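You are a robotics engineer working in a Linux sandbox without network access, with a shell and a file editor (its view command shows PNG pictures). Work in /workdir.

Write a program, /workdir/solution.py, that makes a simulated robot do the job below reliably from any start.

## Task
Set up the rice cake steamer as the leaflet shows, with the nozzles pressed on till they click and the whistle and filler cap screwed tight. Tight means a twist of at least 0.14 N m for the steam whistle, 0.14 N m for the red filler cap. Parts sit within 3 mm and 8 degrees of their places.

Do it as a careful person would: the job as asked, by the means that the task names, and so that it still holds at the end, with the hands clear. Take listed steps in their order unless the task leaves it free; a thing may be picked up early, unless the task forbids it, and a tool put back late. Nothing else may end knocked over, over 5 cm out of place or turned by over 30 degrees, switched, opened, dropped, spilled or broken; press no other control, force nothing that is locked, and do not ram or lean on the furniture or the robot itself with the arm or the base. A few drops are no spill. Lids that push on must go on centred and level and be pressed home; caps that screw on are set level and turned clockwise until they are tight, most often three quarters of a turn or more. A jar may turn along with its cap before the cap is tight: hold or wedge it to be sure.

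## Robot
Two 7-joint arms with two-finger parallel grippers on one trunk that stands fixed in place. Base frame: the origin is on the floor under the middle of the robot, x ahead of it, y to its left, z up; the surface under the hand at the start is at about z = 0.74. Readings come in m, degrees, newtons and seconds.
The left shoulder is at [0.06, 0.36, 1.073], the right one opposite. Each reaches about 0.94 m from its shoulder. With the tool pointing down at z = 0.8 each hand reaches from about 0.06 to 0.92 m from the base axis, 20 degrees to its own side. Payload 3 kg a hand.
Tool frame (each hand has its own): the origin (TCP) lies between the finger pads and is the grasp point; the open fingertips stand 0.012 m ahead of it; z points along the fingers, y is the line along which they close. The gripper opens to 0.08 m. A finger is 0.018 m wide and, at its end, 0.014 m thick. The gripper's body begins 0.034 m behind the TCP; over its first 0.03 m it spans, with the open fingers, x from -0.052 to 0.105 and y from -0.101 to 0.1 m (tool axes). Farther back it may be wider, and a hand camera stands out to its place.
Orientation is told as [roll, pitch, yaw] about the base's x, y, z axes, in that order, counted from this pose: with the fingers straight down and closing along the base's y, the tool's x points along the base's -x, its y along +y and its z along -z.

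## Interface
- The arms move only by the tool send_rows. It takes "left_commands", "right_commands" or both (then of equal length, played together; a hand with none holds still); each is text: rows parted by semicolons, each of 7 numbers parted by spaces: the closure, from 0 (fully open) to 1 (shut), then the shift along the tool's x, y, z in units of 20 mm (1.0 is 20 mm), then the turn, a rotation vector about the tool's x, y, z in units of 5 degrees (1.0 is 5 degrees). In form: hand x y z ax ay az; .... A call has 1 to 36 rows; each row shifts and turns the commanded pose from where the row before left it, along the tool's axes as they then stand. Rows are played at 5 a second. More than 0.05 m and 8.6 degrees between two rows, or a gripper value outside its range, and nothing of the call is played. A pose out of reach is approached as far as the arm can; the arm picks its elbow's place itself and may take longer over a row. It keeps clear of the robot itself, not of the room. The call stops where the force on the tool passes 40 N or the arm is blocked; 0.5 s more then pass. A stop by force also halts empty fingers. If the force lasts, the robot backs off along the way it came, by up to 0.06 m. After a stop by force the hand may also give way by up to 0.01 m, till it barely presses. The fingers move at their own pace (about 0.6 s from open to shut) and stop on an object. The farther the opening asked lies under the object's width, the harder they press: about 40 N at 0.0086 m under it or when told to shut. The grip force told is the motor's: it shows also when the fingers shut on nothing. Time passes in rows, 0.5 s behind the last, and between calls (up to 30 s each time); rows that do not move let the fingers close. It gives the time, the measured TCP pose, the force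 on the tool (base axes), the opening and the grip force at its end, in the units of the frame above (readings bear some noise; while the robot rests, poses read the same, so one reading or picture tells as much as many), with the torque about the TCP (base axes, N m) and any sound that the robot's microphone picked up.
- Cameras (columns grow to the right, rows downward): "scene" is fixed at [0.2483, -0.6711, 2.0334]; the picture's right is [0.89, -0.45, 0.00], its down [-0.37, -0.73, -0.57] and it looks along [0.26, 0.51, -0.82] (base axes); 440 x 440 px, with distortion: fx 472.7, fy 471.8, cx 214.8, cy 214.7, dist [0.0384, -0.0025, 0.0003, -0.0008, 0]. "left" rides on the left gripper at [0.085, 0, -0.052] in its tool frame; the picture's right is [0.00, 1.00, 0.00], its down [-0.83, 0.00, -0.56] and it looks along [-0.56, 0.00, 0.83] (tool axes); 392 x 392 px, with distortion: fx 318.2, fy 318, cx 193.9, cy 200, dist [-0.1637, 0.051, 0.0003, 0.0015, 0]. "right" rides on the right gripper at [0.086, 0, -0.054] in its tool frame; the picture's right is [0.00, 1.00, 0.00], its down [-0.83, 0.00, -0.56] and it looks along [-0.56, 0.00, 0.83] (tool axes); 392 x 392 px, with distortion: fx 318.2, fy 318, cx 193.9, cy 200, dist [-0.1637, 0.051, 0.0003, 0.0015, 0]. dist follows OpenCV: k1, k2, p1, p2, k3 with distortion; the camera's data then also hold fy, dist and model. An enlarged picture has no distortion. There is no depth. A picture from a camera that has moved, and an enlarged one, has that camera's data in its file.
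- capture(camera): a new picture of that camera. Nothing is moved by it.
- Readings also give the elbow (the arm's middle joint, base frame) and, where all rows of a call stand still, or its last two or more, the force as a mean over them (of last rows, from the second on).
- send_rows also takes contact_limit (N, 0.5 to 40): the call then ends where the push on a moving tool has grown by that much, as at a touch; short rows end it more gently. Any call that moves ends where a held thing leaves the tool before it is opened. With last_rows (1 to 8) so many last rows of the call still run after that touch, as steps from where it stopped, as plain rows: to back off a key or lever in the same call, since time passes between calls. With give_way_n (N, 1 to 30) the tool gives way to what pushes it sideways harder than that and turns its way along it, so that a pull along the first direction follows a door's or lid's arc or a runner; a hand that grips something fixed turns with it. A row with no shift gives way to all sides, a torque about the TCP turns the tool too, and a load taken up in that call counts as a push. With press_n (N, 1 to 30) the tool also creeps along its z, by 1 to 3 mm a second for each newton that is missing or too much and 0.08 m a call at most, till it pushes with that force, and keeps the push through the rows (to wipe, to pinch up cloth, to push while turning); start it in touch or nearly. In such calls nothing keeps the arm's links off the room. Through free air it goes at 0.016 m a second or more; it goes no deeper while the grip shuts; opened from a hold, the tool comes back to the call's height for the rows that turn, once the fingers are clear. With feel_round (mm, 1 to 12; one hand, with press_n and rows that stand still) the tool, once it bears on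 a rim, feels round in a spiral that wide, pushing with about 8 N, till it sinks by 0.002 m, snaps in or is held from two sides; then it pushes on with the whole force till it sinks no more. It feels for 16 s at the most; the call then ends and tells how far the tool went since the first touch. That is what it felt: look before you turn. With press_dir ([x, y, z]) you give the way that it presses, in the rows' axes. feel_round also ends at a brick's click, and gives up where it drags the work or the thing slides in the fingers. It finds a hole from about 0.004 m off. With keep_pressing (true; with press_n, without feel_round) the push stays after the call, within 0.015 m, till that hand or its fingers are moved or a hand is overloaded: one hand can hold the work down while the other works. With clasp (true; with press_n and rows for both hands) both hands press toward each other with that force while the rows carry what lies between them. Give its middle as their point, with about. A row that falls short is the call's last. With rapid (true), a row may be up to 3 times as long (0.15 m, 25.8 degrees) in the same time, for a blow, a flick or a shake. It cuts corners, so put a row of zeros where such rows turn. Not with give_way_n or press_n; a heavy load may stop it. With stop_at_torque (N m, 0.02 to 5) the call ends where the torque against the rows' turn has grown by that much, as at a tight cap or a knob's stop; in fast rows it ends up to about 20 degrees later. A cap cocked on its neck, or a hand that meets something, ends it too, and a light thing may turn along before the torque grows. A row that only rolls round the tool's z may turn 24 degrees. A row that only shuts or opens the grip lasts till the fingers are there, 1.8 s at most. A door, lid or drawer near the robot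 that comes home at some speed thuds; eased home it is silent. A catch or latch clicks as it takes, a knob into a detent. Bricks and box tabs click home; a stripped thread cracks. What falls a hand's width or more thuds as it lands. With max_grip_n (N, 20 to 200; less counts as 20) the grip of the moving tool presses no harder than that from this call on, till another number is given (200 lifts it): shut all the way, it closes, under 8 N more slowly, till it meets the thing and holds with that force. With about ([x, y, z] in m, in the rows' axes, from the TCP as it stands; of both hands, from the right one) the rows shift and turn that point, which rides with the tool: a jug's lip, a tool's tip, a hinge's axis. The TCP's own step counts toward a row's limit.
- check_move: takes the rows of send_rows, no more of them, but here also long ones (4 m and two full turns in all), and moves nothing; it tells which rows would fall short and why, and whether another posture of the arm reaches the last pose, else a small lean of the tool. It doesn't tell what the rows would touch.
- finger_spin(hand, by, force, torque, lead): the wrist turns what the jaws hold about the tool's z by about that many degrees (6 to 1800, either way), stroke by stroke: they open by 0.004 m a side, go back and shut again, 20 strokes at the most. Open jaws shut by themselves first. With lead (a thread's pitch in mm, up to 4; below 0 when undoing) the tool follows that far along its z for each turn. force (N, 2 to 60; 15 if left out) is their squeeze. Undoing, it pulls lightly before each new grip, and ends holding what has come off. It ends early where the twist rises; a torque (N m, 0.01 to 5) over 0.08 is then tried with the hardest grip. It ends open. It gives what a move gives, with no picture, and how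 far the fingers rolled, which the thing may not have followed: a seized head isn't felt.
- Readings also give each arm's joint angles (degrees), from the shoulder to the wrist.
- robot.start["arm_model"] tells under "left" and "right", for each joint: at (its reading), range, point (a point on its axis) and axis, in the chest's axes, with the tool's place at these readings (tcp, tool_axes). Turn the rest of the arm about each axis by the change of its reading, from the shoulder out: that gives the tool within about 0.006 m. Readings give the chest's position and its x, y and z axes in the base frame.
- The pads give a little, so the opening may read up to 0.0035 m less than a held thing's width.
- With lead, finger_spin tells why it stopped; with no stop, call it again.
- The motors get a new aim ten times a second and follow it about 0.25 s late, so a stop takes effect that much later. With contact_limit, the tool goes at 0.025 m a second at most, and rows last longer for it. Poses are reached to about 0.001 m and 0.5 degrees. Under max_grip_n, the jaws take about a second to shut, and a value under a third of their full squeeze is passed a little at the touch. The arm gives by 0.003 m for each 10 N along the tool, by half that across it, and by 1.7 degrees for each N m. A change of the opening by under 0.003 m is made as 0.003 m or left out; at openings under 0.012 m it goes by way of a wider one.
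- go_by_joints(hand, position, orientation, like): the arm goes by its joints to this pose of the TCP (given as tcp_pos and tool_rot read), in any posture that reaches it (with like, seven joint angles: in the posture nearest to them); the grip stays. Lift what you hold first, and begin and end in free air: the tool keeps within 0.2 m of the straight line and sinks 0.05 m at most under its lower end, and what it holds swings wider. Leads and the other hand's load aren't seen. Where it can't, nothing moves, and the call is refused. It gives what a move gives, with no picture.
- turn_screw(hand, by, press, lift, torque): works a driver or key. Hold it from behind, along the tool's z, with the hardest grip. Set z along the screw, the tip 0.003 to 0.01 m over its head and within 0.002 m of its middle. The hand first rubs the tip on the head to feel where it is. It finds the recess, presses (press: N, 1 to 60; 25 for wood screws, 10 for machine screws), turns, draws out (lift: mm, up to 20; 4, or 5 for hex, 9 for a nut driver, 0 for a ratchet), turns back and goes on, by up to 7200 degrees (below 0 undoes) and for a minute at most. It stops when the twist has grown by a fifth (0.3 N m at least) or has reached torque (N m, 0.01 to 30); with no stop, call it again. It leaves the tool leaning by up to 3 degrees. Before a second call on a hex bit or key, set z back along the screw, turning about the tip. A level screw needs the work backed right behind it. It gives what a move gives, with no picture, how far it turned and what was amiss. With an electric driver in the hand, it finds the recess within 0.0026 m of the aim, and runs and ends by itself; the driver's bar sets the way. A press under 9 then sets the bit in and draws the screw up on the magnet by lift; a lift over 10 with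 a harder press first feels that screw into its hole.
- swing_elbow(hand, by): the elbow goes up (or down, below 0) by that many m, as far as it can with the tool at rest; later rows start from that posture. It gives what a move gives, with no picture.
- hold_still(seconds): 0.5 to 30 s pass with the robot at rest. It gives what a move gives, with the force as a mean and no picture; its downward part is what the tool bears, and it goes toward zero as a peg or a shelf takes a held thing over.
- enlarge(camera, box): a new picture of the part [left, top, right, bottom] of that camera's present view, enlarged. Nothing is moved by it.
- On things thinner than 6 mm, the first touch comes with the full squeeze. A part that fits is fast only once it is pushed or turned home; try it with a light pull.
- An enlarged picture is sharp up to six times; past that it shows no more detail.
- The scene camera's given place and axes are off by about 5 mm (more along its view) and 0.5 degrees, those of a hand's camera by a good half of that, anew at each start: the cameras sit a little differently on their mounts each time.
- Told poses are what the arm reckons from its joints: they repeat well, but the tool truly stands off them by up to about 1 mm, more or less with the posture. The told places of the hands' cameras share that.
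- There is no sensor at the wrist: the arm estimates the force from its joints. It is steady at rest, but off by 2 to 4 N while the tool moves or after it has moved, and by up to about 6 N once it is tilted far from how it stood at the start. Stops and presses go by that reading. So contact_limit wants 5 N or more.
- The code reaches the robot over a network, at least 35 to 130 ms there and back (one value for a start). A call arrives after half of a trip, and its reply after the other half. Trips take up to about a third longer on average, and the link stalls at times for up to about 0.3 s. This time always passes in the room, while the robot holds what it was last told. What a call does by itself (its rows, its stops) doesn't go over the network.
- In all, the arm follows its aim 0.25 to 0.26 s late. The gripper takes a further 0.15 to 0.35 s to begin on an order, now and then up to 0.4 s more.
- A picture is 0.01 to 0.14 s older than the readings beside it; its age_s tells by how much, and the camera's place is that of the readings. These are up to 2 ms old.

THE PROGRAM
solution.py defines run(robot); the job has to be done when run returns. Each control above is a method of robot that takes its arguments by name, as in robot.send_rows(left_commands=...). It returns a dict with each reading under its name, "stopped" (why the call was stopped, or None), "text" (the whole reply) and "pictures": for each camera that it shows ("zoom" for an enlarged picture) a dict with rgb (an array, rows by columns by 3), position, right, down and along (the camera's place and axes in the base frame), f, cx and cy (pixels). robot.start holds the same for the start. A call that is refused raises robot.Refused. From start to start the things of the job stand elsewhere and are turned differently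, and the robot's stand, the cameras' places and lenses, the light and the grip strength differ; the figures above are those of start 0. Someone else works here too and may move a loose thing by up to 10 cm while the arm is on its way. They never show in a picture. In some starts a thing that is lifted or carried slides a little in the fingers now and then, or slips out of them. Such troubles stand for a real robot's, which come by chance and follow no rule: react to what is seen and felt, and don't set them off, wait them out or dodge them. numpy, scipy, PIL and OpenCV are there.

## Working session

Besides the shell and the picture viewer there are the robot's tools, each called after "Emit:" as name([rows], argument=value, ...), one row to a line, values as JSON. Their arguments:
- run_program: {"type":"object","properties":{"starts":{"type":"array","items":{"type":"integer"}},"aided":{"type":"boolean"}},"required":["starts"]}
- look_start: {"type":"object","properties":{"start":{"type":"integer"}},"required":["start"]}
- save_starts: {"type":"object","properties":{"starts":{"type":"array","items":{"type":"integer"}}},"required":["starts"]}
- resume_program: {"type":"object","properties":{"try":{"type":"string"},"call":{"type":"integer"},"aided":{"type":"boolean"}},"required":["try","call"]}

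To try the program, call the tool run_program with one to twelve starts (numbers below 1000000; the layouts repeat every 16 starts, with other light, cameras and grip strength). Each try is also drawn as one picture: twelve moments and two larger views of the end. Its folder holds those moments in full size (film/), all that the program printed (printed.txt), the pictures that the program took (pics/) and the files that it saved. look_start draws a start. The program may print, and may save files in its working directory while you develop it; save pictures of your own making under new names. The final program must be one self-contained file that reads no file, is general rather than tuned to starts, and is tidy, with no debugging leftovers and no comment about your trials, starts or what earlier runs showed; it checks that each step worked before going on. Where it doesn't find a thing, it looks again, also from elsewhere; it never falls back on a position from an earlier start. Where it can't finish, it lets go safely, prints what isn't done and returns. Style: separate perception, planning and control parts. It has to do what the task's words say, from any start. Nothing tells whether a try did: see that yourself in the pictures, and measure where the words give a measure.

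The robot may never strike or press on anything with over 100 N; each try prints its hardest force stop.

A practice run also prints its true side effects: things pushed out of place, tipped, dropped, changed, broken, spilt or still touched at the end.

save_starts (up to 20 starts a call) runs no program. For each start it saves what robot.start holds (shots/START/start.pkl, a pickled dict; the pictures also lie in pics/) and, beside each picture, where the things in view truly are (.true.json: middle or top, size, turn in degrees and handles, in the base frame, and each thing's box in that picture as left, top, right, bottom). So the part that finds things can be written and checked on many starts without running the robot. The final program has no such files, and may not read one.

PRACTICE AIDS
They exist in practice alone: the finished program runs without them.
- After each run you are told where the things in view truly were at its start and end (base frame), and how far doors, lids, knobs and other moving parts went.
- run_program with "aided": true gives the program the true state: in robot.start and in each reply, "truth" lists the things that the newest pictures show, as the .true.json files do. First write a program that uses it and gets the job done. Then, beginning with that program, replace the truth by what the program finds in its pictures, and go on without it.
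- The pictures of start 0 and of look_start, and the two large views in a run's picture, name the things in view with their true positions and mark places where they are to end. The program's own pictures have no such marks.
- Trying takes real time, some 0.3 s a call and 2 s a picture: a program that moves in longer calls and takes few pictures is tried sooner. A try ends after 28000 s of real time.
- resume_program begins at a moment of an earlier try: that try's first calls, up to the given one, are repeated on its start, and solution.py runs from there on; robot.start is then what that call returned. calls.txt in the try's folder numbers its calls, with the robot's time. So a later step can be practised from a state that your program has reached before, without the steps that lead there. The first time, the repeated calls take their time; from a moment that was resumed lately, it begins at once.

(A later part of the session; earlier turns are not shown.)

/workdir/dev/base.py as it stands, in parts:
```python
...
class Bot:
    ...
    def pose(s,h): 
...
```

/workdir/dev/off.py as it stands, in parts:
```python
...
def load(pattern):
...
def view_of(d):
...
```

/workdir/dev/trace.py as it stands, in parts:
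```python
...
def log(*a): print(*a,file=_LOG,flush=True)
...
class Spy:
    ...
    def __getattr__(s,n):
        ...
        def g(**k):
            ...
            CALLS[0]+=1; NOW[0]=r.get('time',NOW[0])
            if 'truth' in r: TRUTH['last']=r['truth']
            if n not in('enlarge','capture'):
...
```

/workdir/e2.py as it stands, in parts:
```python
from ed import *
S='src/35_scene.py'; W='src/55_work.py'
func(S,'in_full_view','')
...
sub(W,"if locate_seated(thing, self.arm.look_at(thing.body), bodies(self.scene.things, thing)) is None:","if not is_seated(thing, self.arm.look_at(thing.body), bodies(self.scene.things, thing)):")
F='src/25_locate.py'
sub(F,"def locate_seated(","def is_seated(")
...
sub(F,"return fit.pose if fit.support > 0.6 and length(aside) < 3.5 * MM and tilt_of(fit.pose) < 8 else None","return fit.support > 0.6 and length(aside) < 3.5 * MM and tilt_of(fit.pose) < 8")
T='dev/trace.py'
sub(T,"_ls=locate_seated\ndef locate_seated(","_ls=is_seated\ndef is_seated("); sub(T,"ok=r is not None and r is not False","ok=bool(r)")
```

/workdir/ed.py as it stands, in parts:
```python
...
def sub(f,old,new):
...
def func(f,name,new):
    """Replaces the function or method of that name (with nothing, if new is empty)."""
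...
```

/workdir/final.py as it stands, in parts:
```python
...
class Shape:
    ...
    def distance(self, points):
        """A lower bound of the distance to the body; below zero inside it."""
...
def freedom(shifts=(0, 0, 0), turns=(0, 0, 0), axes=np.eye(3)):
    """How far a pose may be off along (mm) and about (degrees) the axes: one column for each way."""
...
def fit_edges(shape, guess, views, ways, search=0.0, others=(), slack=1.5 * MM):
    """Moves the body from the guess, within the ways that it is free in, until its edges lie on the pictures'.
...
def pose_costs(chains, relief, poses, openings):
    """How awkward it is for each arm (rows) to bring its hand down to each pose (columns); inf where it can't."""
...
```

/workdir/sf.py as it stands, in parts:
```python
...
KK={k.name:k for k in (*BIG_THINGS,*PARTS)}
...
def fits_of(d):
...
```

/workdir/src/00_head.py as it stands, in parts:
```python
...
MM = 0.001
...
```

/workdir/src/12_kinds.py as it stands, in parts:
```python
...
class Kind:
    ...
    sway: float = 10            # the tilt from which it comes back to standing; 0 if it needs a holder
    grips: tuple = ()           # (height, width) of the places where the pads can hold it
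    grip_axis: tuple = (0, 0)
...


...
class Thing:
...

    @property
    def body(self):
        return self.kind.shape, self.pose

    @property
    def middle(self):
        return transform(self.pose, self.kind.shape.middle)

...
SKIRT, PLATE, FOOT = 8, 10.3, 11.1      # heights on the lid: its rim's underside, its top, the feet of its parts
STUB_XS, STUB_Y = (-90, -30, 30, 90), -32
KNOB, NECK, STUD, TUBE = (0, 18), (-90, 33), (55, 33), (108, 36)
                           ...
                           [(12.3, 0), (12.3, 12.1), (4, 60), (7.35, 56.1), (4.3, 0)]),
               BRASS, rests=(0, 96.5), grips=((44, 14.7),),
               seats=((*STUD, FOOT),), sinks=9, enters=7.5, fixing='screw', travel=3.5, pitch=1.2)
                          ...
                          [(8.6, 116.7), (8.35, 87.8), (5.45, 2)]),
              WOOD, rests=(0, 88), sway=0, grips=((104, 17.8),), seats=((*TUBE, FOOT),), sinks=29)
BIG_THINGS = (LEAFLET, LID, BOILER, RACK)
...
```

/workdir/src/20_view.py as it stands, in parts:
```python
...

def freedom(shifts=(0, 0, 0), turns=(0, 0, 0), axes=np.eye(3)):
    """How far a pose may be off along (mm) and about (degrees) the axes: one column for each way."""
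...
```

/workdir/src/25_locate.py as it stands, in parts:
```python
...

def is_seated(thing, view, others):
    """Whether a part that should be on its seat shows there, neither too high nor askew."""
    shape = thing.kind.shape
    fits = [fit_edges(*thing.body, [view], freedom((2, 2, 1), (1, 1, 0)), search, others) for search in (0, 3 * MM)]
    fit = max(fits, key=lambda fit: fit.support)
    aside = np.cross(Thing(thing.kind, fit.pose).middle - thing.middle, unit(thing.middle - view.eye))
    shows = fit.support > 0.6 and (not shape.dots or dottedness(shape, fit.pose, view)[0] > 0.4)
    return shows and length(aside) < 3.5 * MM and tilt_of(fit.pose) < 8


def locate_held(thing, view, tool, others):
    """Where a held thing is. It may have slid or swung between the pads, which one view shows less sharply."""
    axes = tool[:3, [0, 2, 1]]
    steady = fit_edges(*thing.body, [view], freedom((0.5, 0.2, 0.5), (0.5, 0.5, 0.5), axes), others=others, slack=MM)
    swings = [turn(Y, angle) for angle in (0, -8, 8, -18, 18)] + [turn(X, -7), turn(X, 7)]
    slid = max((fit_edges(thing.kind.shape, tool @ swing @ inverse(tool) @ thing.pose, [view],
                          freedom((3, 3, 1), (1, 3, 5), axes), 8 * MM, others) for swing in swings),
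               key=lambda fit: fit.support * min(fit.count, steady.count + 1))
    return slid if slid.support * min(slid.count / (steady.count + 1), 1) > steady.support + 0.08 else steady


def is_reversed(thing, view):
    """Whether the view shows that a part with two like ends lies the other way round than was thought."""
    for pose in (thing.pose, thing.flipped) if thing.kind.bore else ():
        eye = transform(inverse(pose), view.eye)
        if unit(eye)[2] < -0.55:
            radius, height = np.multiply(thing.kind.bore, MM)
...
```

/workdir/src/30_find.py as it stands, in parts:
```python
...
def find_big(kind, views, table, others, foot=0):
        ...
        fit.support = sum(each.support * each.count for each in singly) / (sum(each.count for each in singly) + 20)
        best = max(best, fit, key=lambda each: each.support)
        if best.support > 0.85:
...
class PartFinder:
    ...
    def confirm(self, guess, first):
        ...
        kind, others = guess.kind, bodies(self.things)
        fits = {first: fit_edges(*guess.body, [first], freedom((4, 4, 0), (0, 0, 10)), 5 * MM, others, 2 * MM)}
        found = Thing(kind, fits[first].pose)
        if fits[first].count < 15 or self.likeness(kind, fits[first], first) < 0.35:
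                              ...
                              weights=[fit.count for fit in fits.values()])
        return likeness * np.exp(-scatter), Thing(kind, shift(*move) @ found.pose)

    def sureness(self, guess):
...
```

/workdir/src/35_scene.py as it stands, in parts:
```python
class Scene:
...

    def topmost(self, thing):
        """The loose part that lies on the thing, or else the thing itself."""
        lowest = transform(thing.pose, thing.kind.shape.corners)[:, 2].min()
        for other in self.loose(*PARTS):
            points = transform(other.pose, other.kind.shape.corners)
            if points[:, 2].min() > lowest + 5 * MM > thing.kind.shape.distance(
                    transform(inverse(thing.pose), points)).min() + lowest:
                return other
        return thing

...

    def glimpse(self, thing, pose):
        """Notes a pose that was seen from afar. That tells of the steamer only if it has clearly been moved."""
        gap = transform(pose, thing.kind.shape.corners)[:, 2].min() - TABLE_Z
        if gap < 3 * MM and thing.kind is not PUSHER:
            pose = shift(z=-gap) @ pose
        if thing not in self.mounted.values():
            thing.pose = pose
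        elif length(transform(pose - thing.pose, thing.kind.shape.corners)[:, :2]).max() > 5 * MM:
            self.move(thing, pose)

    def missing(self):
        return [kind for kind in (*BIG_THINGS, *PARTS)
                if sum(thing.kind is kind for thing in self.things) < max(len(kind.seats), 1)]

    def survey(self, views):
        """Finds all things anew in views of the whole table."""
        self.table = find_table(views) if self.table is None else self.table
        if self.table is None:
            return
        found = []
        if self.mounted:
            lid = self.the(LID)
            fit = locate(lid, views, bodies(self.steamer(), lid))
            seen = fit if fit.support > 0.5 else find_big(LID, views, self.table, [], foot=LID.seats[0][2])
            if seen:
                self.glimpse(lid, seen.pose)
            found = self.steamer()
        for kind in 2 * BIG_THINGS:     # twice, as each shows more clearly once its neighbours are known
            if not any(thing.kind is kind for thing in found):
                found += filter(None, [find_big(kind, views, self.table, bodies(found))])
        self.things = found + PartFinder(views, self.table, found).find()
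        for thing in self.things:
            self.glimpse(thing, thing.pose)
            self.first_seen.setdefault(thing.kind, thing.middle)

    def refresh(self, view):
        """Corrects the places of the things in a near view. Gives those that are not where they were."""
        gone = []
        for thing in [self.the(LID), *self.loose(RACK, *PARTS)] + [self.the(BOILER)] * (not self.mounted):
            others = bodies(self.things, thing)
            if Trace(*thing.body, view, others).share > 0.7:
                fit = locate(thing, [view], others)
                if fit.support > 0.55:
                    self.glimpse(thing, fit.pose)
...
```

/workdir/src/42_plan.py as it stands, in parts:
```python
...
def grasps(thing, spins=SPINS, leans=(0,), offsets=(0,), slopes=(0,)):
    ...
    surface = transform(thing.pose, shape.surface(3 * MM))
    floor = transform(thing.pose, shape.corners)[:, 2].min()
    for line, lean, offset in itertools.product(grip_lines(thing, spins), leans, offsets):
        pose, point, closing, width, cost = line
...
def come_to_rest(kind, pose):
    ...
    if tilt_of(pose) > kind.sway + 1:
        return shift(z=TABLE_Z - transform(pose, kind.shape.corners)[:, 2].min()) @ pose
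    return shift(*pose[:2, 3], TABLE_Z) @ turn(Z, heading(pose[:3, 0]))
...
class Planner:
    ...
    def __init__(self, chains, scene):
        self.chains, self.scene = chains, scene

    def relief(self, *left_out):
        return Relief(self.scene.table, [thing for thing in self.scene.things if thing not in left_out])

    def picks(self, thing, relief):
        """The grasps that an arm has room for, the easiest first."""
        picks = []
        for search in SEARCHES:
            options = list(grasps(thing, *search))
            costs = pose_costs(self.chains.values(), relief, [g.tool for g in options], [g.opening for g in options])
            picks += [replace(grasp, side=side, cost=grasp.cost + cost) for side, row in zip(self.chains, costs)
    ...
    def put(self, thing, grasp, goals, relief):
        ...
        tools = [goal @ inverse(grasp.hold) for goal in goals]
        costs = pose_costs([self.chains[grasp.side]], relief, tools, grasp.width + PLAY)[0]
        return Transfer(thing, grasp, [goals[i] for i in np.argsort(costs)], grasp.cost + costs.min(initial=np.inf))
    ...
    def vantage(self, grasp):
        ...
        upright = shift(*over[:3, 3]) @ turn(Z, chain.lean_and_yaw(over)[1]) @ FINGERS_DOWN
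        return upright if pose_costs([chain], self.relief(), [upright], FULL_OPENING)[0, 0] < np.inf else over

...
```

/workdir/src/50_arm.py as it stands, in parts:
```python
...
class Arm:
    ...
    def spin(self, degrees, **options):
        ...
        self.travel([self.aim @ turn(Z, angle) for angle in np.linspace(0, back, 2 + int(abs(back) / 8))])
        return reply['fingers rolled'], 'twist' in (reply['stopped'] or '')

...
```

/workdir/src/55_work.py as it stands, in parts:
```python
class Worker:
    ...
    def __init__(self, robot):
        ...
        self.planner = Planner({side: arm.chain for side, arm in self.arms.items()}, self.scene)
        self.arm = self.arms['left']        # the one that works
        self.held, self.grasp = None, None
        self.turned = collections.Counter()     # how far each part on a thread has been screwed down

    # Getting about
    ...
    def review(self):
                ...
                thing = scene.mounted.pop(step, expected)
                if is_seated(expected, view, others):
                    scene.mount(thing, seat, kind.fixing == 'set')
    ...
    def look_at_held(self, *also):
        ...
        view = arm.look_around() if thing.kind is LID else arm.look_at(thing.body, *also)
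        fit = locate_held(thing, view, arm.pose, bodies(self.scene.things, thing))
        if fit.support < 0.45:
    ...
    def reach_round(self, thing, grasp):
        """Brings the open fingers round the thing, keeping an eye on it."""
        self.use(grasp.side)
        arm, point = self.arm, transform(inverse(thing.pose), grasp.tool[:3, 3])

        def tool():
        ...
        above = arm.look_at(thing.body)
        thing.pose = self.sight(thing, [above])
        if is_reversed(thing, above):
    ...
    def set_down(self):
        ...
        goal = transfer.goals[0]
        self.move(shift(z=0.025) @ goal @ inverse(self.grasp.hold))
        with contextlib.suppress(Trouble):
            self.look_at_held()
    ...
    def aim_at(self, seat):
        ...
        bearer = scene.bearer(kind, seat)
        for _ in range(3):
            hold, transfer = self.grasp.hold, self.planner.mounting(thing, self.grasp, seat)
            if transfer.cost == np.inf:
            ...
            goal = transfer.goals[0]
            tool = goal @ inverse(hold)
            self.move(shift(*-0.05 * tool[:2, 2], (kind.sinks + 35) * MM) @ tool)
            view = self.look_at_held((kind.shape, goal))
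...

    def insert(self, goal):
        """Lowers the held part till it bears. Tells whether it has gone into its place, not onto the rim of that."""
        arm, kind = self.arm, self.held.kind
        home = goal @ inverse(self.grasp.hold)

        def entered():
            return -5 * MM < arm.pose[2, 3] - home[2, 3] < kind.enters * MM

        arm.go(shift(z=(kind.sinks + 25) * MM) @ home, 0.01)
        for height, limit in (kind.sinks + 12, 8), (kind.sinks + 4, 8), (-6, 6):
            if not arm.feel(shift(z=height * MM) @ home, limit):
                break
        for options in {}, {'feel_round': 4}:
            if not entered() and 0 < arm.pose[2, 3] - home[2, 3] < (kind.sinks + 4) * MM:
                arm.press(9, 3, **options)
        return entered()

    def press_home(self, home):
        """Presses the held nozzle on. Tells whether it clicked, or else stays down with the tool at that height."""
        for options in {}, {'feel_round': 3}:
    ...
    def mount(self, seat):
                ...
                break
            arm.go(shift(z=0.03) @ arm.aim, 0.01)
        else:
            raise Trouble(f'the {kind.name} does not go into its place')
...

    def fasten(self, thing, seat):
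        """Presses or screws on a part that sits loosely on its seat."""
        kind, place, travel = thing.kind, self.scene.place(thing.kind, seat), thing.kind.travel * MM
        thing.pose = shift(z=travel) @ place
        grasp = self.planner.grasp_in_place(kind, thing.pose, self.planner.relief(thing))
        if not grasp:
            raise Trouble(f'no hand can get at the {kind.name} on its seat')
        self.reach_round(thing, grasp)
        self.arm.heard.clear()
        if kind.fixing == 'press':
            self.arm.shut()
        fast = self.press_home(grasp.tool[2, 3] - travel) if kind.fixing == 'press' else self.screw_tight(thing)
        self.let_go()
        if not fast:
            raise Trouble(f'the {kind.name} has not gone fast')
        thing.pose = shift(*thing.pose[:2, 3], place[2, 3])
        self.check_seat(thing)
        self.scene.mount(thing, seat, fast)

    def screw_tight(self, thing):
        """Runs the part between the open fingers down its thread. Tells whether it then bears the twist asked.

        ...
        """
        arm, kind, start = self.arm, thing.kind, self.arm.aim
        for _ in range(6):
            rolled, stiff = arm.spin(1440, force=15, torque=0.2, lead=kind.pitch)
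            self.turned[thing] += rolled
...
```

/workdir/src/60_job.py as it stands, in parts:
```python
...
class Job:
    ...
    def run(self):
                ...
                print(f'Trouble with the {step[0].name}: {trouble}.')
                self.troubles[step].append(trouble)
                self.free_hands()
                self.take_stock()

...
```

```bash
cd /workdir && for s in 33 37 38 39 44 46 47; do echo "= $s"; awk '/INSERT whistle True/{p=1} /STATE.*nozzle 0/{p=0} p' runs/017_start$s/log.txt | grep -E "INSERT|whistle" | grep -v review | head -6 | sed 's/^ *//; s/whistle//; s/locate/L/; s/seated check_seat/S/' | tr '\n' '|' | cut -c1-420; echo; done; python3 - <<'E'
import re
for s in 33,39,47:
    t=open(f'/workdir/runs/017_start{s}/log.txt').read(); t=t[t.index('INSERT whistle True'):]
    print(s,re.findall(r'whistle \[(\d+)\]',t)[:4])
E
```

```text
= 33
INSERT  True [-5.0 -5.7 2.4](0.1 -0.7 -0.1) lean72|S True  [56] s0.95 n174 [-0.7 0.3 0.9](0.1 -0.4 0.0)|L  [57] s0.65 n220 [-0.7 -3.0 -1.4](-0.1 -0.2 8.1)|L  [58] s0.69 n233 [-5.4 -2.4 -0.3](-0.1 0.5 1.3)|L  [57, 58] s0.70 n454 [-5.1 -2.2 0.4](-0.2 1.1 3.4)|S True  [59] s0.98 n220 [3.5 2.1 2.2](-0.0 -0.1 0.0)|

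= 37
INSERT  True [-0.6 -0.9 2.4](-0.2 0.4 -0.1) lean71|S True  [37] s0.96 n171 [-0.1 0.7 0.7](-0.1 0.8 0.0)|L  [38] s0.98 n220 [-1.1 0.4 1.4](0.1 -0.2 1.2)|L  [39] s0.96 n227 [-0.1 -0.1 -0.6](0.0 -0.4 -0.0)|L  [38, 39] s0.96 n447 [0.6 0.1 -1.1](-0.1 0.3 -3.5)|S True  [40] s0.98 n219 [0.2 0.1 1.5](0.1 0.1 0.0)|

= 38
INSERT  True [1.6 -1.9 3.0](0.5 -0.0 -0.2) lean72|S True  [32] s0.95 n168 [0.2 -0.7 -0.3](0.2 0.0 0.0)|L  [33] s0.94 n220 [1.0 -2.2 2.2](0.2 0.1 0.1)|L  [34] s0.94 n228 [-0.2 -0.1 -0.5](-0.1 0.5 0.3)|L  [33, 34] s0.94 n448 [-0.4 -0.1 -0.6](-0.0 0.0 1.1)|S True  [35] s0.97 n220 [0.0 1.8 1.9](0.1 0.1 0.0)|

= 39
INSERT  True [1.5 1.6 3.0](0.4 -0.1 0.1) lean52|S True  [69] s0.92 n212 [0.2 -1.7 0.1](0.7 0.3 0.0)|L  [70] s0.98 n219 [2.2 1.4 1.7](-0.1 0.2 -0.0)|L  [71] s0.98 n227 [0.1 -0.4 -0.7](-0.2 0.3 -0.2)|L  [70, 71] s0.96 n446 [-0.3 -0.4 -0.9](0.1 -0.1 0.2)|S True  [72] s0.99 n220 [-0.9 -0.6 1.3](-0.2 0.1 0.0)|

= 44
INSERT  True [-0.4 0.5 4.5](0.1 -0.4 0.1) lean71|S True  [64] s0.95 n171 [-0.4 -0.3 1.3](0.2 -0.2 0.0)|L  [65] s0.97 n220 [-0.1 -0.3 1.1](0.2 0.1 0.1)|L  [66] s0.95 n228 [0.3 -0.4 -0.4](0.2 -0.1 -0.2)|L  [65, 66] s0.94 n448 [0.0 0.4 -1.0](-0.4 -0.1 -0.6)|STATE 352  0 cpu 106 real 823|

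= 46
INSERT  True [-0.6 -0.3 7.3](-0.1 0.5 -0.0) lean51|S True  [145] s0.91 n243 [0.7 -1.2 0.1](0.4 0.2 -0.0)|L  [146] s0.96 n223 [-0.1 -0.7 1.8](0.1 -0.2 -0.3)|L  [147] s0.96 n232 [-0.5 0.1 -0.6](-0.1 -0.4 -0.1)|L  [146, 147] s0.92 n454 [0.7 -0.2 -1.3](0.1 0.5 -5.0)|S True  [148] s0.94 n222 [0.0 0.3 1.2](-0.2 -0.1 0.0)|

= 47
INSERT  True [-0.1 -0.0 3.4](0.1 0.1 -0.0) lean59|S True  [45] s0.95 n210 [0.4 -0.3 -0.3](0.5 0.5 -0.0)|L  [46] s0.98 n222 [-2.3 -0.2 1.9](0.1 0.2 -0.1)|L  [47] s0.93 n215 [0.3 0.1 -0.6](0.3 0.1 -0.2)|L  [46, 47] s0.93 n436 [-0.1 0.5 -1.0](-0.2 -0.2 -0.3)|S False  [48] s0.95 n221 [3.4 0.1 2.1](-0.1 -0.2 0.0)|

33 ['56', '57', '58', '59']
39 ['69', '70', '71', '72']
47 ['45', '46', '47', '48']
```

```bash
cd /workdir && awk '/INSERT whistle True/{p=1} /STATE.*nozzle 0/{p=0} p' runs/017_start47/log.txt | grep -E "fing|lid|cl=|contact|TWIST" | sed 's/^ *//' | cut -c1-200 | head -12; python3 sm.py 017_33:55,56,58,59 017_47:47,48 s=320 c=6
```

```text
#284 t402 send r n10 contact_limit=8 [551.3 54.9 877.0] [0.0, 0.0, 118.8] F [0.3, 1.2, 2.2] w24.1/0 
#286 t403 send r n2 contact_limit=8 [551.3 54.9 877.2] [0.0, 0.0, 118.8] F [0.3, 1.3, 2.3] w24.1/0 
#287 t466 fing r n1 by=1260 force=15 torque=0.2 lead=1.2 [551.9 52.6 874.2] [-0.5, 0.0, -91.7] F [-0.7, -0.8, 0.3] w24.9/0  fingers rolled: 1110.0 strokes: 7
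#288 t467 send r n2 contact_limit=8 [550.2 55.5 874.4] [-0.4, 0.0, -91.7] F [0.0, -0.5, 0.4] w24.9/0 
TWIST [-0.03  0.03 -0.04] mean -0.01
TWIST [0.16 0.07 0.18 0.16 0.27 0.17 0.32 0.08 0.06 0.05 0.04 0.02] mean 0.05
#306 t526 fing r n1 by=1260 force=15 torque=0.2 lead=1.2 [551.7 55.2 875.4] [-0.2, 0.4, 7.1] F [0.7, -0.5, -0.7] w44.8/0 STOP:the twist at the wrist rose to the torque asked for fingers rolled: 121.0 
#307 t527 send r n2 contact_limit=8 [551.8 55.4 874.5] [-0.2, 0.4, 7.1] F [-0.6, -1.1, 0.0] w44.8/0 
TWIST [-0.05 -0.02  0.07] mean 0.00
TWIST [0.26 0.23 0.37 0.19 0.47] mean 0.30
locate lid [49, 50, 51, 52, 53, 54, 55, 56] s0.65 n1430 [1.6 0.5 2.7](-0.1 0.7 0.5)
locate lid [57] s0.89 n417 [0.6 1.2 -0.7](0.0 -0.2 0.7)
```

View /workdir/tmp/a.png

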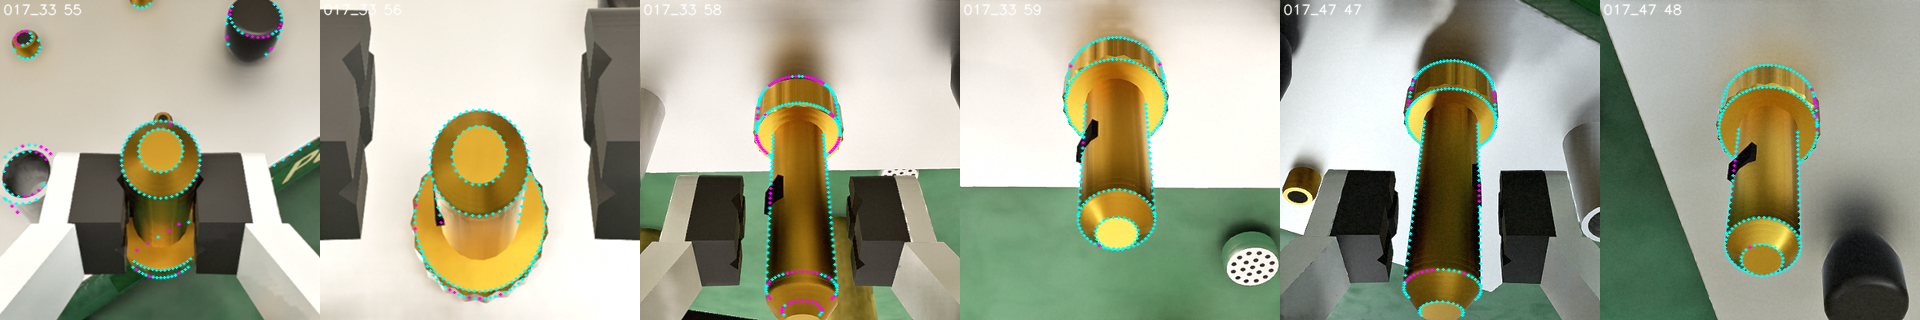

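```bash
cd /workdir && grep -hE "locate lid \[[0-9]+\]" runs/017_start*/log.txt | awk '{print $4,$5}' | tr '\n' ' ' | sed 's/s0//g; s/ n/\//g'; echo; grep -E "locate lid \[55\]" runs/017_start33/log.txt; cat > t23.py <<'E'
from sf import *
d=run_dir('017_33'); f=[f for f in fits_of(d) if f['views']==[55] and f['kind']=='lid'][0]; v=view_of(d+'/v/55.pkl'); oth=[(KK[k].shape,p) for k,p in f['others']]
for dz in 0,2,4:
  for sw in -3,0,3:
    g=shift(z=dz*MM)@f['guess']@turn(Z,sw)
    r=fit_edges(LID.shape,g,[v],freedom((5,5,1),(.3,.3,4)),10*MM,oth); print(dz,sw,'%.2f'%r.support,r.count,difference(r.pose@shift(.055,.033),f['guess']@shift(.055,.033))*[1e3,1e3,1e3,57,57,57])
E
python3 t23.py
```

```text
.89/255 .79/150 .88/248 .76/95 .90/249 .92/77 .72/93 s1.00/53 .85/395 .87/395 .95/43 .79/57 .84/85 .88/345 .92/126 .88/291 .89/237 .69/83 .89/238 .99/76 .70/80 s1.00/54 .91/57 .87/52 s1.00/53 .78/343 .89/123 .86/285 .90/334 .70/123 .87/334 .84/135 .82/245 .79/75 .94/51 .93/127 s1.00/49 .93/190 .94/293 .87/277 .65/99 .85/280 s1.00/87 .82/423 .82/420 .76/262 .93/100 .85/65 .86/37 .72/60 .91/328 .96/130 .89/289 .88/237 .72/85 .89/239 .84/468 .84/182 .94/115 .85/303 .74/135 .86/304 .69/64 .59/56 .86/465 .85/465 .67/63 .72/18 .87/465 .65/63 .22/9 .87/465 .87/113 .95/22 .88/468 .86/469 .88/278 .98/61 .91/80 .83/47 .79/70 .83/134 .90/335 .86/244 .73/93 .82/248 .98/122 .84/236 .89/417 .85/60 .92/51 .86/50 .88/89 .90/231 .87/294 .91/269 .92/271 .87/271 .91/278 .89/273 .86/272 
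    locate lid [55] s0.72 n93 [-0.3 -0.4 1.4](-0.2 0.3 -0.4)
0 -3 0.35 102 [-1.252  2.508 -0.716 -0.105 -0.069 -2.922]
0 0 0.64 96 [-0.024 -0.244  1.372 -0.17   0.273 -0.336]
0 3 0.40 90 [-0.655 -2.513  0.268  0.102  0.036  2.556]
2 -3 0.38 104 [-2.32   2.058  1.471 -0.153 -0.068 -2.606]
2 0 0.65 91 [-0.184 -0.121  2.017 -0.149  0.267 -0.298]
2 3 0.44 88 [-1.374 -1.724  1.663  0.065 -0.054  2.404]
4 -3 0.36 92 [ 0.85   2.831  4.834  0.136 -0.016 -3.358]
4 0 0.62 88 [-0.242 -0.231  2.449 -0.191  0.213 -0.193]
4 3 0.34 91 [-1.134 -1.777  3.478  0.09  -0.004  1.976]
```

```bash
cd /workdir && cat > e1.py <<'E'
from ed import *
K='src/12_kinds.py'; L='src/25_locate.py'; F='src/30_find.py'; S='src/35_scene.py'; W='src/55_work.py'; P='src/42_plan.py'
sub(K,"""    @property
    def flipped(self):""","""    @property
    def bottom(self):
        return transform(self.pose, self.kind.shape.corners)[:, 2].min()

    @property
    def flipped(self):""")
sub(K,"""    grips: tuple = () ""","""    wobble: float = 0.3         # how far it may lean in a holder or on a thread
    grips: tuple = () """)
sub(K,"BRASS, rests=(0, 96.5), grips","BRASS, rests=(0, 96.5), wobble=3, grips")
sub(K,"WOOD, rests=(0, 88), sway=0, grips","WOOD, rests=(0, 88), sway=0, wobble=3, grips")
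func(L,'locate','''
def leanings(pose):
    """The poses of a part that leans to any side in its holder."""
    return [pose @ shift(z=12 * MM) @ turn(Z, side) @ turn(Y, 5) @ shift(z=-12 * MM) for side in range(0, 360, 45)]


def locate(thing, views, others, search=8 * MM):
    """Where a resting thing is: at its last known pose, unless one near that fits clearly better."""
    kind, middle, guesses = thing.kind, shift(*thing.middle), [thing.pose]
    lying = 10 < tilt_of(thing.pose) < 170
    wobble = 0.3 if lying else kind.wobble
    ways = freedom((5, 5, 1), (wobble, wobble, 4))
    steady = fit_edges(*thing.body, views, ways, 0, others)
    if steady.support > 0.93:
        return steady
    if lying:
        guesses += [middle @ turn(Z, swing) @ inverse(middle) @ thing.pose for swing in (-7, 7, -14, 14)]
    elif wobble > 1:
        guesses += leanings(thing.pose)
    moved = likeliest(fit_edges(kind.shape, guess, views, ways, search, others) for guess in guesses)
    return moved if moved.support > steady.support + 0.04 else steady
''')
sub('src/20_view.py','''def freedom(''','''def likeliest(fits):
    return max(fits, key=lambda fit: fit.support)


def freedom(''')
sub(F,"best = max(best, fit, key=lambda each: each.support)","best = likeliest([best, fit])")
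func(L,'is_seated','''
def is_seated(thing, view, others):
    """Whether a part that should be on its seat shows there, neither too high nor askew."""
    kind = thing.kind
    ways = freedom((2, 2, 1), np.maximum(kind.wobble, 1) * (X + Y))
    fit = likeliest(fit_edges(*thing.body, [view], ways, search, others) for search in (0, 3 * MM))
    if kind is WHISTLE and fit.support < 0.8:
        fit = likeliest([fit, *(fit_edges(kind.shape, guess, [view], ways, 2 * MM, others)
                                for guess in leanings(thing.pose))])
    aside = np.cross((fit.pose - thing.pose)[:3, 3], unit(thing.middle - view.eye))
    shows = fit.support > 0.6 and (not kind.shape.dots or dottedness(kind.shape, fit.pose, view)[0] > 0.4)
    return shows and length(aside) < 4 * MM and tilt_of(fit.pose) < (2.8 if kind is PUSHER else 8)
''')
func(L,'locate_held','''
def locate_held(thing, view, tool, others):
    """Where a held thing is. It is taken to have slid, or even swung, between the pads only if that fits better."""
    def fitted(swing, shifts, turns, search, slack):
        ways = freedom(shifts, turns, tool[:3, [0, 2, 1]])
        return fit_edges(thing.kind.shape, tool @ swing @ inverse(tool) @ thing.pose, [view], ways, search, others, slack)

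    def worth(fit):
        return fit.support * min(fit.count / max(steady.count, 1), 1)

    steady = fitted(np.eye(4), (0.5, 0.2, 0.5), (0.5, 0.5, 0.5), 0, MM)
    slid = fitted(np.eye(4), (3, 3, 1), (0.5, 0.5, 0.5), 8 * MM, 1.5 * MM)
    swings = [turn(Y, angle) for angle in (0, -4, 4, -10, 10, -18, 18)] + [turn(X, -7), turn(X, 7)]
    swung = max((fitted(swing, (3, 3, 1), (1, 3, 5), 8 * MM, 1.5 * MM) for swing in swings), key=worth)
    return (steady, slid, swung)[np.argmax([worth(steady), worth(slid) - 0.06, worth(swung) - 0.09])]
''')
sub(F,"""        return likeness * np.exp(-scatter), Thing(kind, shift(*move) @ found.pose)
""","""        if abs(move[2]) < 4 * MM:
            move = np.linalg.solve(normal[:2, :2], pull[:2])
        return likeness * np.exp(-scatter), Thing(kind, shift(*move) @ found.pose)
""")
sub(F,"""        fits = {first: fit_edges(*guess.body, [first], freedom((4, 4, 0), (0, 0, 10)), 5 * MM, others, 2 * MM)}
""","""        fits = {first: fit_edges(*guess.body, [first], freedom((4, 4, 0), (0, 0, 10)), 5 * MM, others, 2 * MM)}
""")
func(F,'find','''
    def pusher_stands(self):
        """The poses in which the pusher may stand in the rack, or lean in the lid's tube."""
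        for thing in self.things:
            if thing.kind is RACK:
                yield from (thing.pose @ shift(x * MM, 0, 4 * MM) for x in RACK_HOLES)
            if thing.kind is LID and thing.bottom > TABLE_Z + 0.05:
                yield from leanings(thing.pose @ shift(*np.multiply(PUSHER.seats[0], MM)))

    def find(self):
        """The parts that show besides the known things."""
        known = len(self.things)
        stands = [self.sureness(Thing(PUSHER, pose)) for pose in self.pusher_stands() if PUSHER in self.wanted()]
        sureness, pusher = max(stands, key=lambda each: each[0], default=(0, None))
        if sureness > 0.7:
            self.add(pusher)
        while self.wanted() and self.explain_spots():
            pass
        return self.things[known:]
''')
func(S,'topmost','''
    def topmost(self, thing):
        """The loose part that lies on the thing, or else the thing itself."""
        for other in self.loose(*PARTS):
            gap = thing.kind.shape.distance(transform(inverse(thing.pose) @ other.pose, other.kind.shape.corners)).min()
            if other.bottom > thing.bottom + 5 * MM and gap < 5 * MM:
                return other
        return thing
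''')
func(S,'glimpse','''
    def glimpse(self, thing, pose):
        """Notes a pose that was seen from afar: not its height, and for the steamer only a clear change."""
        if thing.bottom < TABLE_Z + 3 * MM:
            pose = shift(z=TABLE_Z - Thing(thing.kind, pose).bottom) @ pose
        else:
            pose = shift(z=thing.pose[2, 3] - pose[2, 3]) @ pose
        if thing not in self.mounted.values():
            thing.pose = pose
        elif length(transform(pose - thing.pose, thing.kind.shape.corners)[:, :2]).max() > 5 * MM:
            self.move(thing, pose)
''')
func(S,'survey','''
    def survey(self, views):
        """Finds all things anew in views of the whole table."""
        self.table = find_table(views) if self.table is None else self.table
        if self.table is None:
            return
        found = self.find_steamer(views) if self.mounted else []
        for kind in 2 * BIG_THINGS:     # twice, as each shows more clearly once its neighbours are known
            for foot in (0, ON_RIM) if kind is LID else (0,):
                if not any(thing.kind is kind for thing in found):
                    found += filter(None, [find_big(kind, views, self.table, bodies(found), foot)])
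        boiler, self.things = self.the(BOILER), found
        if boiler and not self.the(BOILER) and self.the(LID) and self.the(LID).bottom > TABLE_Z + 0.05:
            found.append(boiler)        # hidden under the lid
        self.things = found + PartFinder(views, self.table, found).find()
        for thing in self.things:
            self.glimpse(thing, thing.pose)
            self.first_seen.setdefault(thing.kind, thing.middle)

    def find_steamer(self, views):
        lid = self.the(LID)
        fit = locate(lid, views, bodies(self.steamer(), lid))
        seen = fit if fit.support > 0.5 else find_big(LID, views, self.table, [], LID.seats[0][2])
        if seen:
            self.glimpse(lid, seen.pose)
        return self.steamer()
''')
sub(K,"STUB_XS, STUB_Y =","ON_RIM = 81                             # the height of a lid that lies on the boiler without having gone in\nSTUB_XS, STUB_Y =")
sub(S,"if fit.support > 0.55:","if fit.support > 0.5:")
sub(P,"""    floor = transform(thing.pose, shape.corners)[:, 2].min()
""","""    floor = thing.bottom
""")
sub(P,"shift(z=TABLE_Z - transform(pose, kind.shape.corners)[:, 2].min()) @ pose","shift(z=TABLE_Z - Thing(kind, pose).bottom) @ pose")
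sub(W,"thing.pose = self.sight(thing, [above])","thing.pose = self.sight(thing, [above], 8 * MM)")
func(W,'insert','''
    def insert(self, goal):
        """Lowers the held part till it bears. Tells whether it has gone into its place, not onto the rim of that."""
        arm, kind = self.arm, self.held.kind
        home = goal @ inverse(self.grasp.hold)

        def height():
            return (arm.pose - home)[2, 3] / MM

        arm.go(shift(z=(kind.sinks + 25) * MM) @ home, 0.01)
        for level, limit in (kind.sinks + 12, 8), (kind.sinks + 4, 8), (-6, 6):
            if not arm.feel(shift(z=level * MM) @ home, limit):
                break
        if kind.travel + 2.5 < height() < kind.sinks + 4:
            arm.press(9, 3)
        if kind.enters < height() < kind.sinks + 4:
            arm.press(9, feel_round=4)
        return -5 < height() < kind.enters
''')
sub(W,"""        for _ in range(3):
            goal = self.aim_at(seat)""","""        for _ in range(1 if kind is LID else 3):
            goal = self.aim_at(seat)""")
func(W,'fasten','''
    def fasten(self, thing, seat):
        """Presses or screws on a part that sits loosely on its seat, and looks where that has left the steamer."""
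        kind, scene, travel = thing.kind, self.scene, thing.kind.travel * MM
        thing.pose = shift(z=travel) @ scene.place(kind, seat)
        grasp = self.planner.grasp_in_place(kind, thing.pose, self.planner.relief(thing))
        if not grasp:
            raise Trouble(f'no hand can get at the {kind.name} on its seat')
        self.reach_round(thing, grasp)
        self.arm.heard.clear()
        if kind.fixing == 'press':
            self.arm.shut()
        fast = self.press_home(grasp.tool[2, 3] - travel) if kind.fixing == 'press' else self.screw_tight(thing)
        self.let_go()
        if not fast:
            raise Trouble(f'the {kind.name} has not gone fast')
        scene.move(scene.the(LID), self.sight(scene.the(LID), [self.arm.look_around()], 8 * MM))
        thing.pose = scene.place(kind, seat)
        self.check_seat(thing)
        scene.mount(thing, seat, fast)
''')
sub(W,"""        arm, kind, start = self.arm, thing.kind, self.arm.aim
        for _ in range(6):
""","""        arm, kind = self.arm, thing.kind
        start = shift(*(thing.pose - arm.aim)[:2, 3]) @ arm.aim
        arm.feel(start)
        for _ in range(6):
""")
E
python3 e1.py; cat > t20.py <<'E'
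from sf import *
import glob,collections
n=0; T=collections.defaultdict(list)
for d in sorted(glob.glob('runs/01[67]*')):
    for f in fits_of(d):
        oth=[(KK[k].shape,p) for k,p in f['others']]; th=Thing(KK[f['kind']],f['guess']); m=shift(*th.kind.shape.middle)
        if f['fn']=='seated':
            v=view_of(f"{d}/v/{f['views'][0]}.pkl"); r=is_seated(th,v,oth); n+=1
            if bool(r)!=(f['caller'][-1]=='+'): print(d[-2:],f['kind'],f['views'],f['caller'],'now',r)
        elif f['fn']=='locate_held':
            e=pickle.load(open(f"{d}/v/{f['views'][0]}.pkl",'rb')); r=locate_held(th,view_of(e),e['tool'],oth); I=inverse(e['tool']); df=difference(I@r.pose@m,I@f['pose']@m)*[1e3,1e3,1e3,57,57,57]
            if abs(df).max()>.8: print(d[-2:],'held',f['kind'],f['views'],'%.2f>%.2f'%(f['support'],r.support),(difference(I@r.pose@m,I@th.pose@m)*[1e3,1e3,1e3,57,57,57]).round(1),'vs old',df.round(1))
        elif f['kind'] in('pusher','whistle') and tilt_of(f['guess'])<10:
            r=locate(th,[view_of(f"{d}/v/{k}.pkl") for k in f['views']],oth); T[f['kind'],f['caller'],len(f['views'])].append('%.1f'%tilt_of(r.pose))
print(n)
for k,v in T.items(): print(k,' '.join(v))
E
python3 t20.py
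```

```text
16 held pusher [165] 0.64>0.75 [-0.1  0.1  1.4 -0.2 -0.9 -0. ] vs old [-0.4 -0.   1.3 -0.  -0.5 -0. ]
33 held lid [19] 0.49>0.59 [-4.3 -0.4 -0.1  0.5  3.9  2.4] vs old [ 3.   1.4  1.1  1.2 -3.7  4.1]
33 strainer [81] review+ now False
33 strainer [100] review+ now False
33 strainer [144] review+ now False
33 strainer [147] review+ now False
37 strainer [94] review+ now False
38 held pusher [107] 0.81>0.74 [-0.5 -0.1 -0.1  0.1 -0.8  0. ] vs old [-0.2  0.   0.8 -0.   1.2 -0. ]
39 held whistle [67] 0.95>0.91 [-0.6  0.1  4.5  0.  -0.8 -0. ] vs old [ 0.2  0.1  1.   0.   4.4 -0.2]
39 held nozzle [91] 0.97>0.97 [ 0.  -0.  -0.4 -0.  -0.   0. ] vs old [ -0.2   0.3   0.1  -5.4  -0.1 -10.8]
47 held pusher [138] 0.79>0.73 [-0.6  0.  -0.1 -0.  -0.3 -0. ] vs old [-0.1 -0.   2.1 -0.3  3.2  0.1]
47 held pusher [139] 0.79>0.82 [ 2.3  0.1 -0.9 -0.3  1.9 -0. ] vs old [ 2.3  0.2 -0.9 -0.2  1.8 -0. ]
47 pusher [140] check_seat+ now False
47 pusher [146] review- now True
47 pusher [160] review- now True
47 pusher [175] review- now True
241
('whistle', 'sight', 1) 0.1 0.4 0.4 0.9 0.2 0.2 0.6 0.6 1.0 0.3 0.1 0.6 0.3 0.8 0.3 0.9 0.3 0.8 0.3 0.5 0.2 0.9 0.2 0.8 0.2 0.8
('whistle', 'sight', 2) 0.3 0.2 0.1 0.2 0.2 0.1 0.3 0.5 0.2 0.6
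('pusher', 'refresh', 1) 0.3 0.6 1.8 5.7 0.3 1.2 1.2 1.0 1.2 1.0 1.1 0.8 2.3 0.7 1.2 2.3 0.4 2.5 1.8 2.8 1.8 1.6 0.3 0.4 1.1 0.5 0.8 0.1 1.8 0.8 4.4 5.6
('pusher', 'sight', 1) 0.2 0.2 2.9 0.2 0.6 0.6 0.2 0.5 1.0 1.8 1.0 0.2 1.5 0.9 1.0 0.1 0.5 0.6 1.1 0.3 5.1 4.3
('pusher', 'sight', 2) 0.5 0.3 1.1 0.5 0.7 0.1 0.0 1.0
```

```bash
cd /workdir && cat > e1.py <<'E'
from ed import *
K='src/12_kinds.py'; L='src/25_locate.py'
sub(K,"""    wobble: float = 0.3         # how far it may lean in a holder or on a thread
""","""    leans: bool = False         # whether it can stand aslant in a holder or on a thread
""")
sub(K,"96.5), wobble=3,","96.5), leans=True,"); sub(K,"sway=0, wobble=3,","sway=0, leans=True,")
func(L,'locate','''
def locate(thing, views, others, search=8 * MM):
    """Where a resting thing is. It is taken to have moved, or even to lean, only if that fits clearly better."""
    def fitted(guesses, search, tilt=0.3):
        ways = freedom((5, 5, 1), (tilt, tilt, 4))
        return likeliest(fit_edges(thing.kind.shape, guess, views, ways, search, others) for guess in guesses)

    best, middle, lying = fitted([thing.pose], 0), shift(*thing.middle), 10 < tilt_of(thing.pose) < 170
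    if best.support < 0.93:
        swings = (0, -7, 7, -14, 14) if lying else (0,)
        moved = fitted([middle @ turn(Z, swing) @ inverse(middle) @ thing.pose for swing in swings], search)
        best = moved if moved.support > best.support + 0.04 else best
    if best.support < 0.8 and thing.kind.leans and not lying:
        leaning = fitted([thing.pose, *leanings(thing.pose)], search, 3)
        best = leaning if leaning.support > best.support + 0.12 else best
    return best
''')
func(L,'is_seated','''
def is_seated(thing, view, others):
    """Whether a part that should be on its seat shows there, neither too high nor askew."""
    kind, ways = thing.kind, freedom((2, 2, 1), (1.5, 1.5, 0))
    guesses = [thing.pose] + leanings(thing.pose) * (kind is WHISTLE)
    fit = likeliest(fit_edges(kind.shape, guess, [view], ways, search, others)
                    for guess in guesses for search in (0, 3 * MM))
    aside = np.cross((fit.pose - thing.pose)[:3, 3], unit(thing.middle - view.eye))
    shows = fit.support > 0.6 and (not kind.shape.dots or dottedness(kind.shape, fit.pose, view)[0] > 0.4)
    return shows and length(aside) < 4 * MM and tilt_of(fit.pose) < (1.9 if kind is PUSHER else 8)
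''')
E
python3 e1.py; cat > t20.py <<'E'
from sf import *
import glob,collections
n=0; T=collections.defaultdict(list); last=[]
_l=likeliest
sol.likeliest=lambda f:last.append(_l(f)) or last[-1]
for d in sorted(glob.glob('runs/01[67]*')):
    for f in fits_of(d):
        oth=[(KK[k].shape,p) for k,p in f['others']]; th=Thing(KK[f['kind']],f['guess']); m=shift(*th.kind.shape.middle)
        if f['fn']=='seated':
            v=view_of(f"{d}/v/{f['views'][0]}.pkl"); r=is_seated(th,v,oth); n+=1
            if bool(r)!=(f['caller'][-1]=='+'): print(d[-2:],f['kind'],f['views'],f['caller'],'now',r)
            if f['kind']=='pusher' and last[-1].support>.6: T['seated',f['caller'][0]].append('%.1f'%tilt_of(last[-1].pose))
        elif f['fn']=='locate' and f['kind'] in('pusher','whistle') and tilt_of(f['guess'])<10:
            r=locate(th,[view_of(f"{d}/v/{k}.pkl") for k in f['views']],oth); T[f['kind'],f['caller'],len(f['views'])].append('%.1f'%tilt_of(r.pose))
for k,v in T.items(): print(k,' '.join(v))
E
python3 t20.py; grep -n "def locate" src/*.py
```

```text
33 strainer [81] review+ now False
33 strainer [100] review+ now False
33 strainer [144] review+ now False
33 strainer [147] review+ now False
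37 strainer [94] review+ now False
47 whistle [48] check_seat- now True
47 pusher [140] check_seat+ now False
('whistle', 'sight', 1) 0.1 0.3 0.3 0.6 0.1 0.1 0.4 0.4 0.8 0.3 0.1 0.3 0.2 0.6 0.2 0.6 0.2 0.6 0.2 0.4 0.2 0.6 0.2 0.5 0.2 0.5
('whistle', 'sight', 2) 0.2 0.2 0.1 0.2 0.2 0.1 0.2 0.4 0.2 0.5
('pusher', 'refresh', 1) 0.1 0.2 0.1 5.7 0.1 0.1 0.1 0.4 0.3 0.2 0.1 0.1 0.3 0.1 0.1 0.2 0.2 0.0 0.0 0.1 0.0 0.1 0.0 0.1 0.1 0.1 0.1 0.2 0.1 0.2 4.4 5.6
('pusher', 'sight', 1) 0.0 0.0 0.1 0.2 0.1 0.1 0.2 0.1 0.2 0.3 0.1 0.1 0.1 0.1 0.1 0.1 0.1 0.1 0.2 0.3 5.1 4.3
('pusher', 'sight', 2) 0.1 0.1 0.3 0.2 0.1 0.1 0.1 0.3
('seated', 'c') 1.1 0.8 0.4 0.7 0.5 2.6
('seated', 'r') 0.3 0.1 0.5 0.2 0.0 2.4 2.7 2.5 2.5 2.3 2.3 2.3
src/25_locate.py:33:def locate(thing, views, others, search=8 * MM):
src/25_locate.py:61:def locate_held(thing, view, tool, others):
```

```bash
cd /workdir && cat > e1.py <<'E'
from ed import *
P='src/42_plan.py'; W='src/55_work.py'; J='src/60_job.py'
sub(P,"""        self.chains, self.scene = chains, scene

""","""        self.chains, self.scene = chains, scene
        self.shunned = []       # tool poses that have led to trouble

    def costs(self, sides, relief, poses, openings):
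        \"\"\"The poses' costs for each of the arms, raised where a like pose has led to trouble.\"\"\"
        alike = [sum(np.allclose(pose, other, atol=(0.35, 0.35, 0.35, 0.015)) for other in self.shunned)
                 for pose in poses]
        return pose_costs([self.chains[side] for side in sides], relief, poses, openings) + 1.5 * np.array(alike)

""")
t=open(P).read()
t=t.replace("pose_costs(self.chains.values(), ","self.costs(self.chains, ").replace("pose_costs([self.chains[grasp.side]], ","self.costs([grasp.side], ").replace("pose_costs([chain], self.relief()","self.costs([grasp.side], self.relief()")
open(P,'w').write(t)
sub(W,"""        self.held, self.grasp = None, None
""","""        self.held, self.grasp = None, None
        self.venture = np.eye(4)                # the tool's pose at the grasp or the goal that was last made for
""")
sub(W,"self.arm = self.arms['left']        # the one","self.arm = self.arms['left']            # the one")
sub(W,"""        self.use(grasp.side)
        arm, point""","""        self.use(grasp.side)
        self.venture = grasp.tool
        arm, point""")
sub(W,"""        self.move(shift(z=0.025) @ goal @ inverse(self.grasp.hold))
""","""        self.venture = goal @ inverse(self.grasp.hold)
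        self.move(shift(z=0.025) @ self.venture)
""")
sub(W,"            tool = goal @ inverse(hold)\n","            self.venture = tool = goal @ inverse(hold)\n")
sub(W,"""            arm.go(shift(z=0.03) @ arm.aim, 0.01)
        else:""","""            self.planner.shunned.append(self.venture)
            arm.go(shift(z=0.03) @ arm.aim, 0.01)
        else:""")
sub(J,"""                self.troubles[step].append(trouble)
""","""                self.troubles[step].append(trouble)
                self.planner.shunned.append(self.worker.venture)
""")
sub('src/50_arm.py',"return reply['fingers rolled'], 'twist' in (reply['stopped'] or '')","return abs(reply['fingers rolled']), 'twist' in (reply['stopped'] or '')")
sub('dev/trace.py',"            if 'truth' in r:","""            if n=='finger_spin' and 'fingers rolled' not in r:
                log('KEYS',list(r)); r['fingers rolled']=float(r['text'].split('fingers rolled:')[1].split()[0])
            if 'truth' in r:""")
E
python3 e1.py; python3 build.py trace; bash both.sh tfind.py | cut -c1-150; python3 tplan.py 17 | cut -c1-200
```

```text
2165 lines
Traceback (most recent call last):
  File "/workdir/tfind.py", line 27, in <module>
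    for s in map(int,sys.argv[1:]): do(s,len(sys.argv)==2)
                                    ~~^^^^^^^^^^^^^^^^^^^^
  File "/workdir/tfind.py", line 14, in do
    for t in things_of(T):
             ^^^^^^^^^
NameError: name 'things_of' is not defined
Traceback (most recent call last):
  File "/workdir/tfind.py", line 27, in <module>
    for s in map(int,sys.argv[1:]): do(s,len(sys.argv)==2)
                                    ~~^^^^^^^^^^^^^^^^^^^^
  File "/workdir/tfind.py", line 14, in do
    for t in things_of(T):
             ^^^^^^^^^
NameError: name 'things_of' is not defined
17 38s whis>t10 r l16/70 rm7 7.4/22.5 | stra>t0 r l0/0 rm12 1.6/9.0 | stra>t0 r l20/20 rm12 4.2/13.2
```

```bash
cd /workdir && cat tfind.py | cut -c1-220; grep -n "def things_of" -r . --include=*.py | head -3
```

```text
from t9 import *
log=[]
_c=PartFinder.confirm
def confirm2(self,guess,v):
    r=_c(self,guess,v); log.append((guess.kind,tilt_of(guess.pose),r[0],r[1].pose)); return r
PartFinder.confirm=confirm2
def do(s,show=False):
    T=uniq(pickle.load(open(f'data/{s}/truth.pkl','rb'))); t0=time.process_time(); V=survey_views(s); table=find_table(V); th=[]; log.clear(); out=[]
    for k in (LEAFLET,LID,BOILER,RACK):
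        t=find_big(k,V,table,bodies(th)); out.append('%s %.2f'%(k.name[:3],locate(t,V,bodies(th),0).support) if t else k.name+' NONE')
        if t: th.append(t)
    t1=time.process_time(); th+=PartFinder(V,table,th).find(); t2=time.process_time(); worst=0
    pickle.dump((table,[(t.kind.name,t.pose) for t in th]),open(f'data/{s}/found.pkl','wb'))
    for t in things_of(T):
        if t.kind is RACK: continue
        c=[o for o in th if o.kind is t.kind]; o=min(c,key=lambda o:length(o.middle-t.middle),default=None)
        d=length((o.middle-t.middle)[:2])/MM if o else 999; a=angle_between(o.pose[:3,2],t.pose[:3,2]) if o else 0
        if t.kind is LID and o: a=angle_between(o.pose[:3,0],t.pose[:3,0])
        if tilt_of(t.pose)>5 and o: a=abs(tilt_of(o.pose)-tilt_of(t.pose))
        if d>4 or a>4: out.append('BAD %s d%.0f a%.0f'%(t.kind.name,d,a))
    m=[]
    for o in th[4:]:
        mine=[l[2] for l in log if l[3] is o.pose][0]; riv=max([l[2] for l in log if length(transform(l[3],l[0].shape.middle)-o.middle)<.02 and (l[0] is not o.kind or angle_between(l[3][:3,2],o.pose[:3,2])>20)],default=0
    print(s,len(th),'%.1f+%.1fs'%(t1-t0,t2-t1),len(log),*out,'| margin %.2f %.2f %.2f %s'%min(m),'| low %.2f %s'%min((a[1],a[3]) for a in m))
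    if show: mont([draw(v,bodies(th),1) for v in V],'tmp/a.png',4,.5)
if __name__=='__main__':
    for s in map(int,sys.argv[1:]): do(s,len(sys.argv)==2)
```

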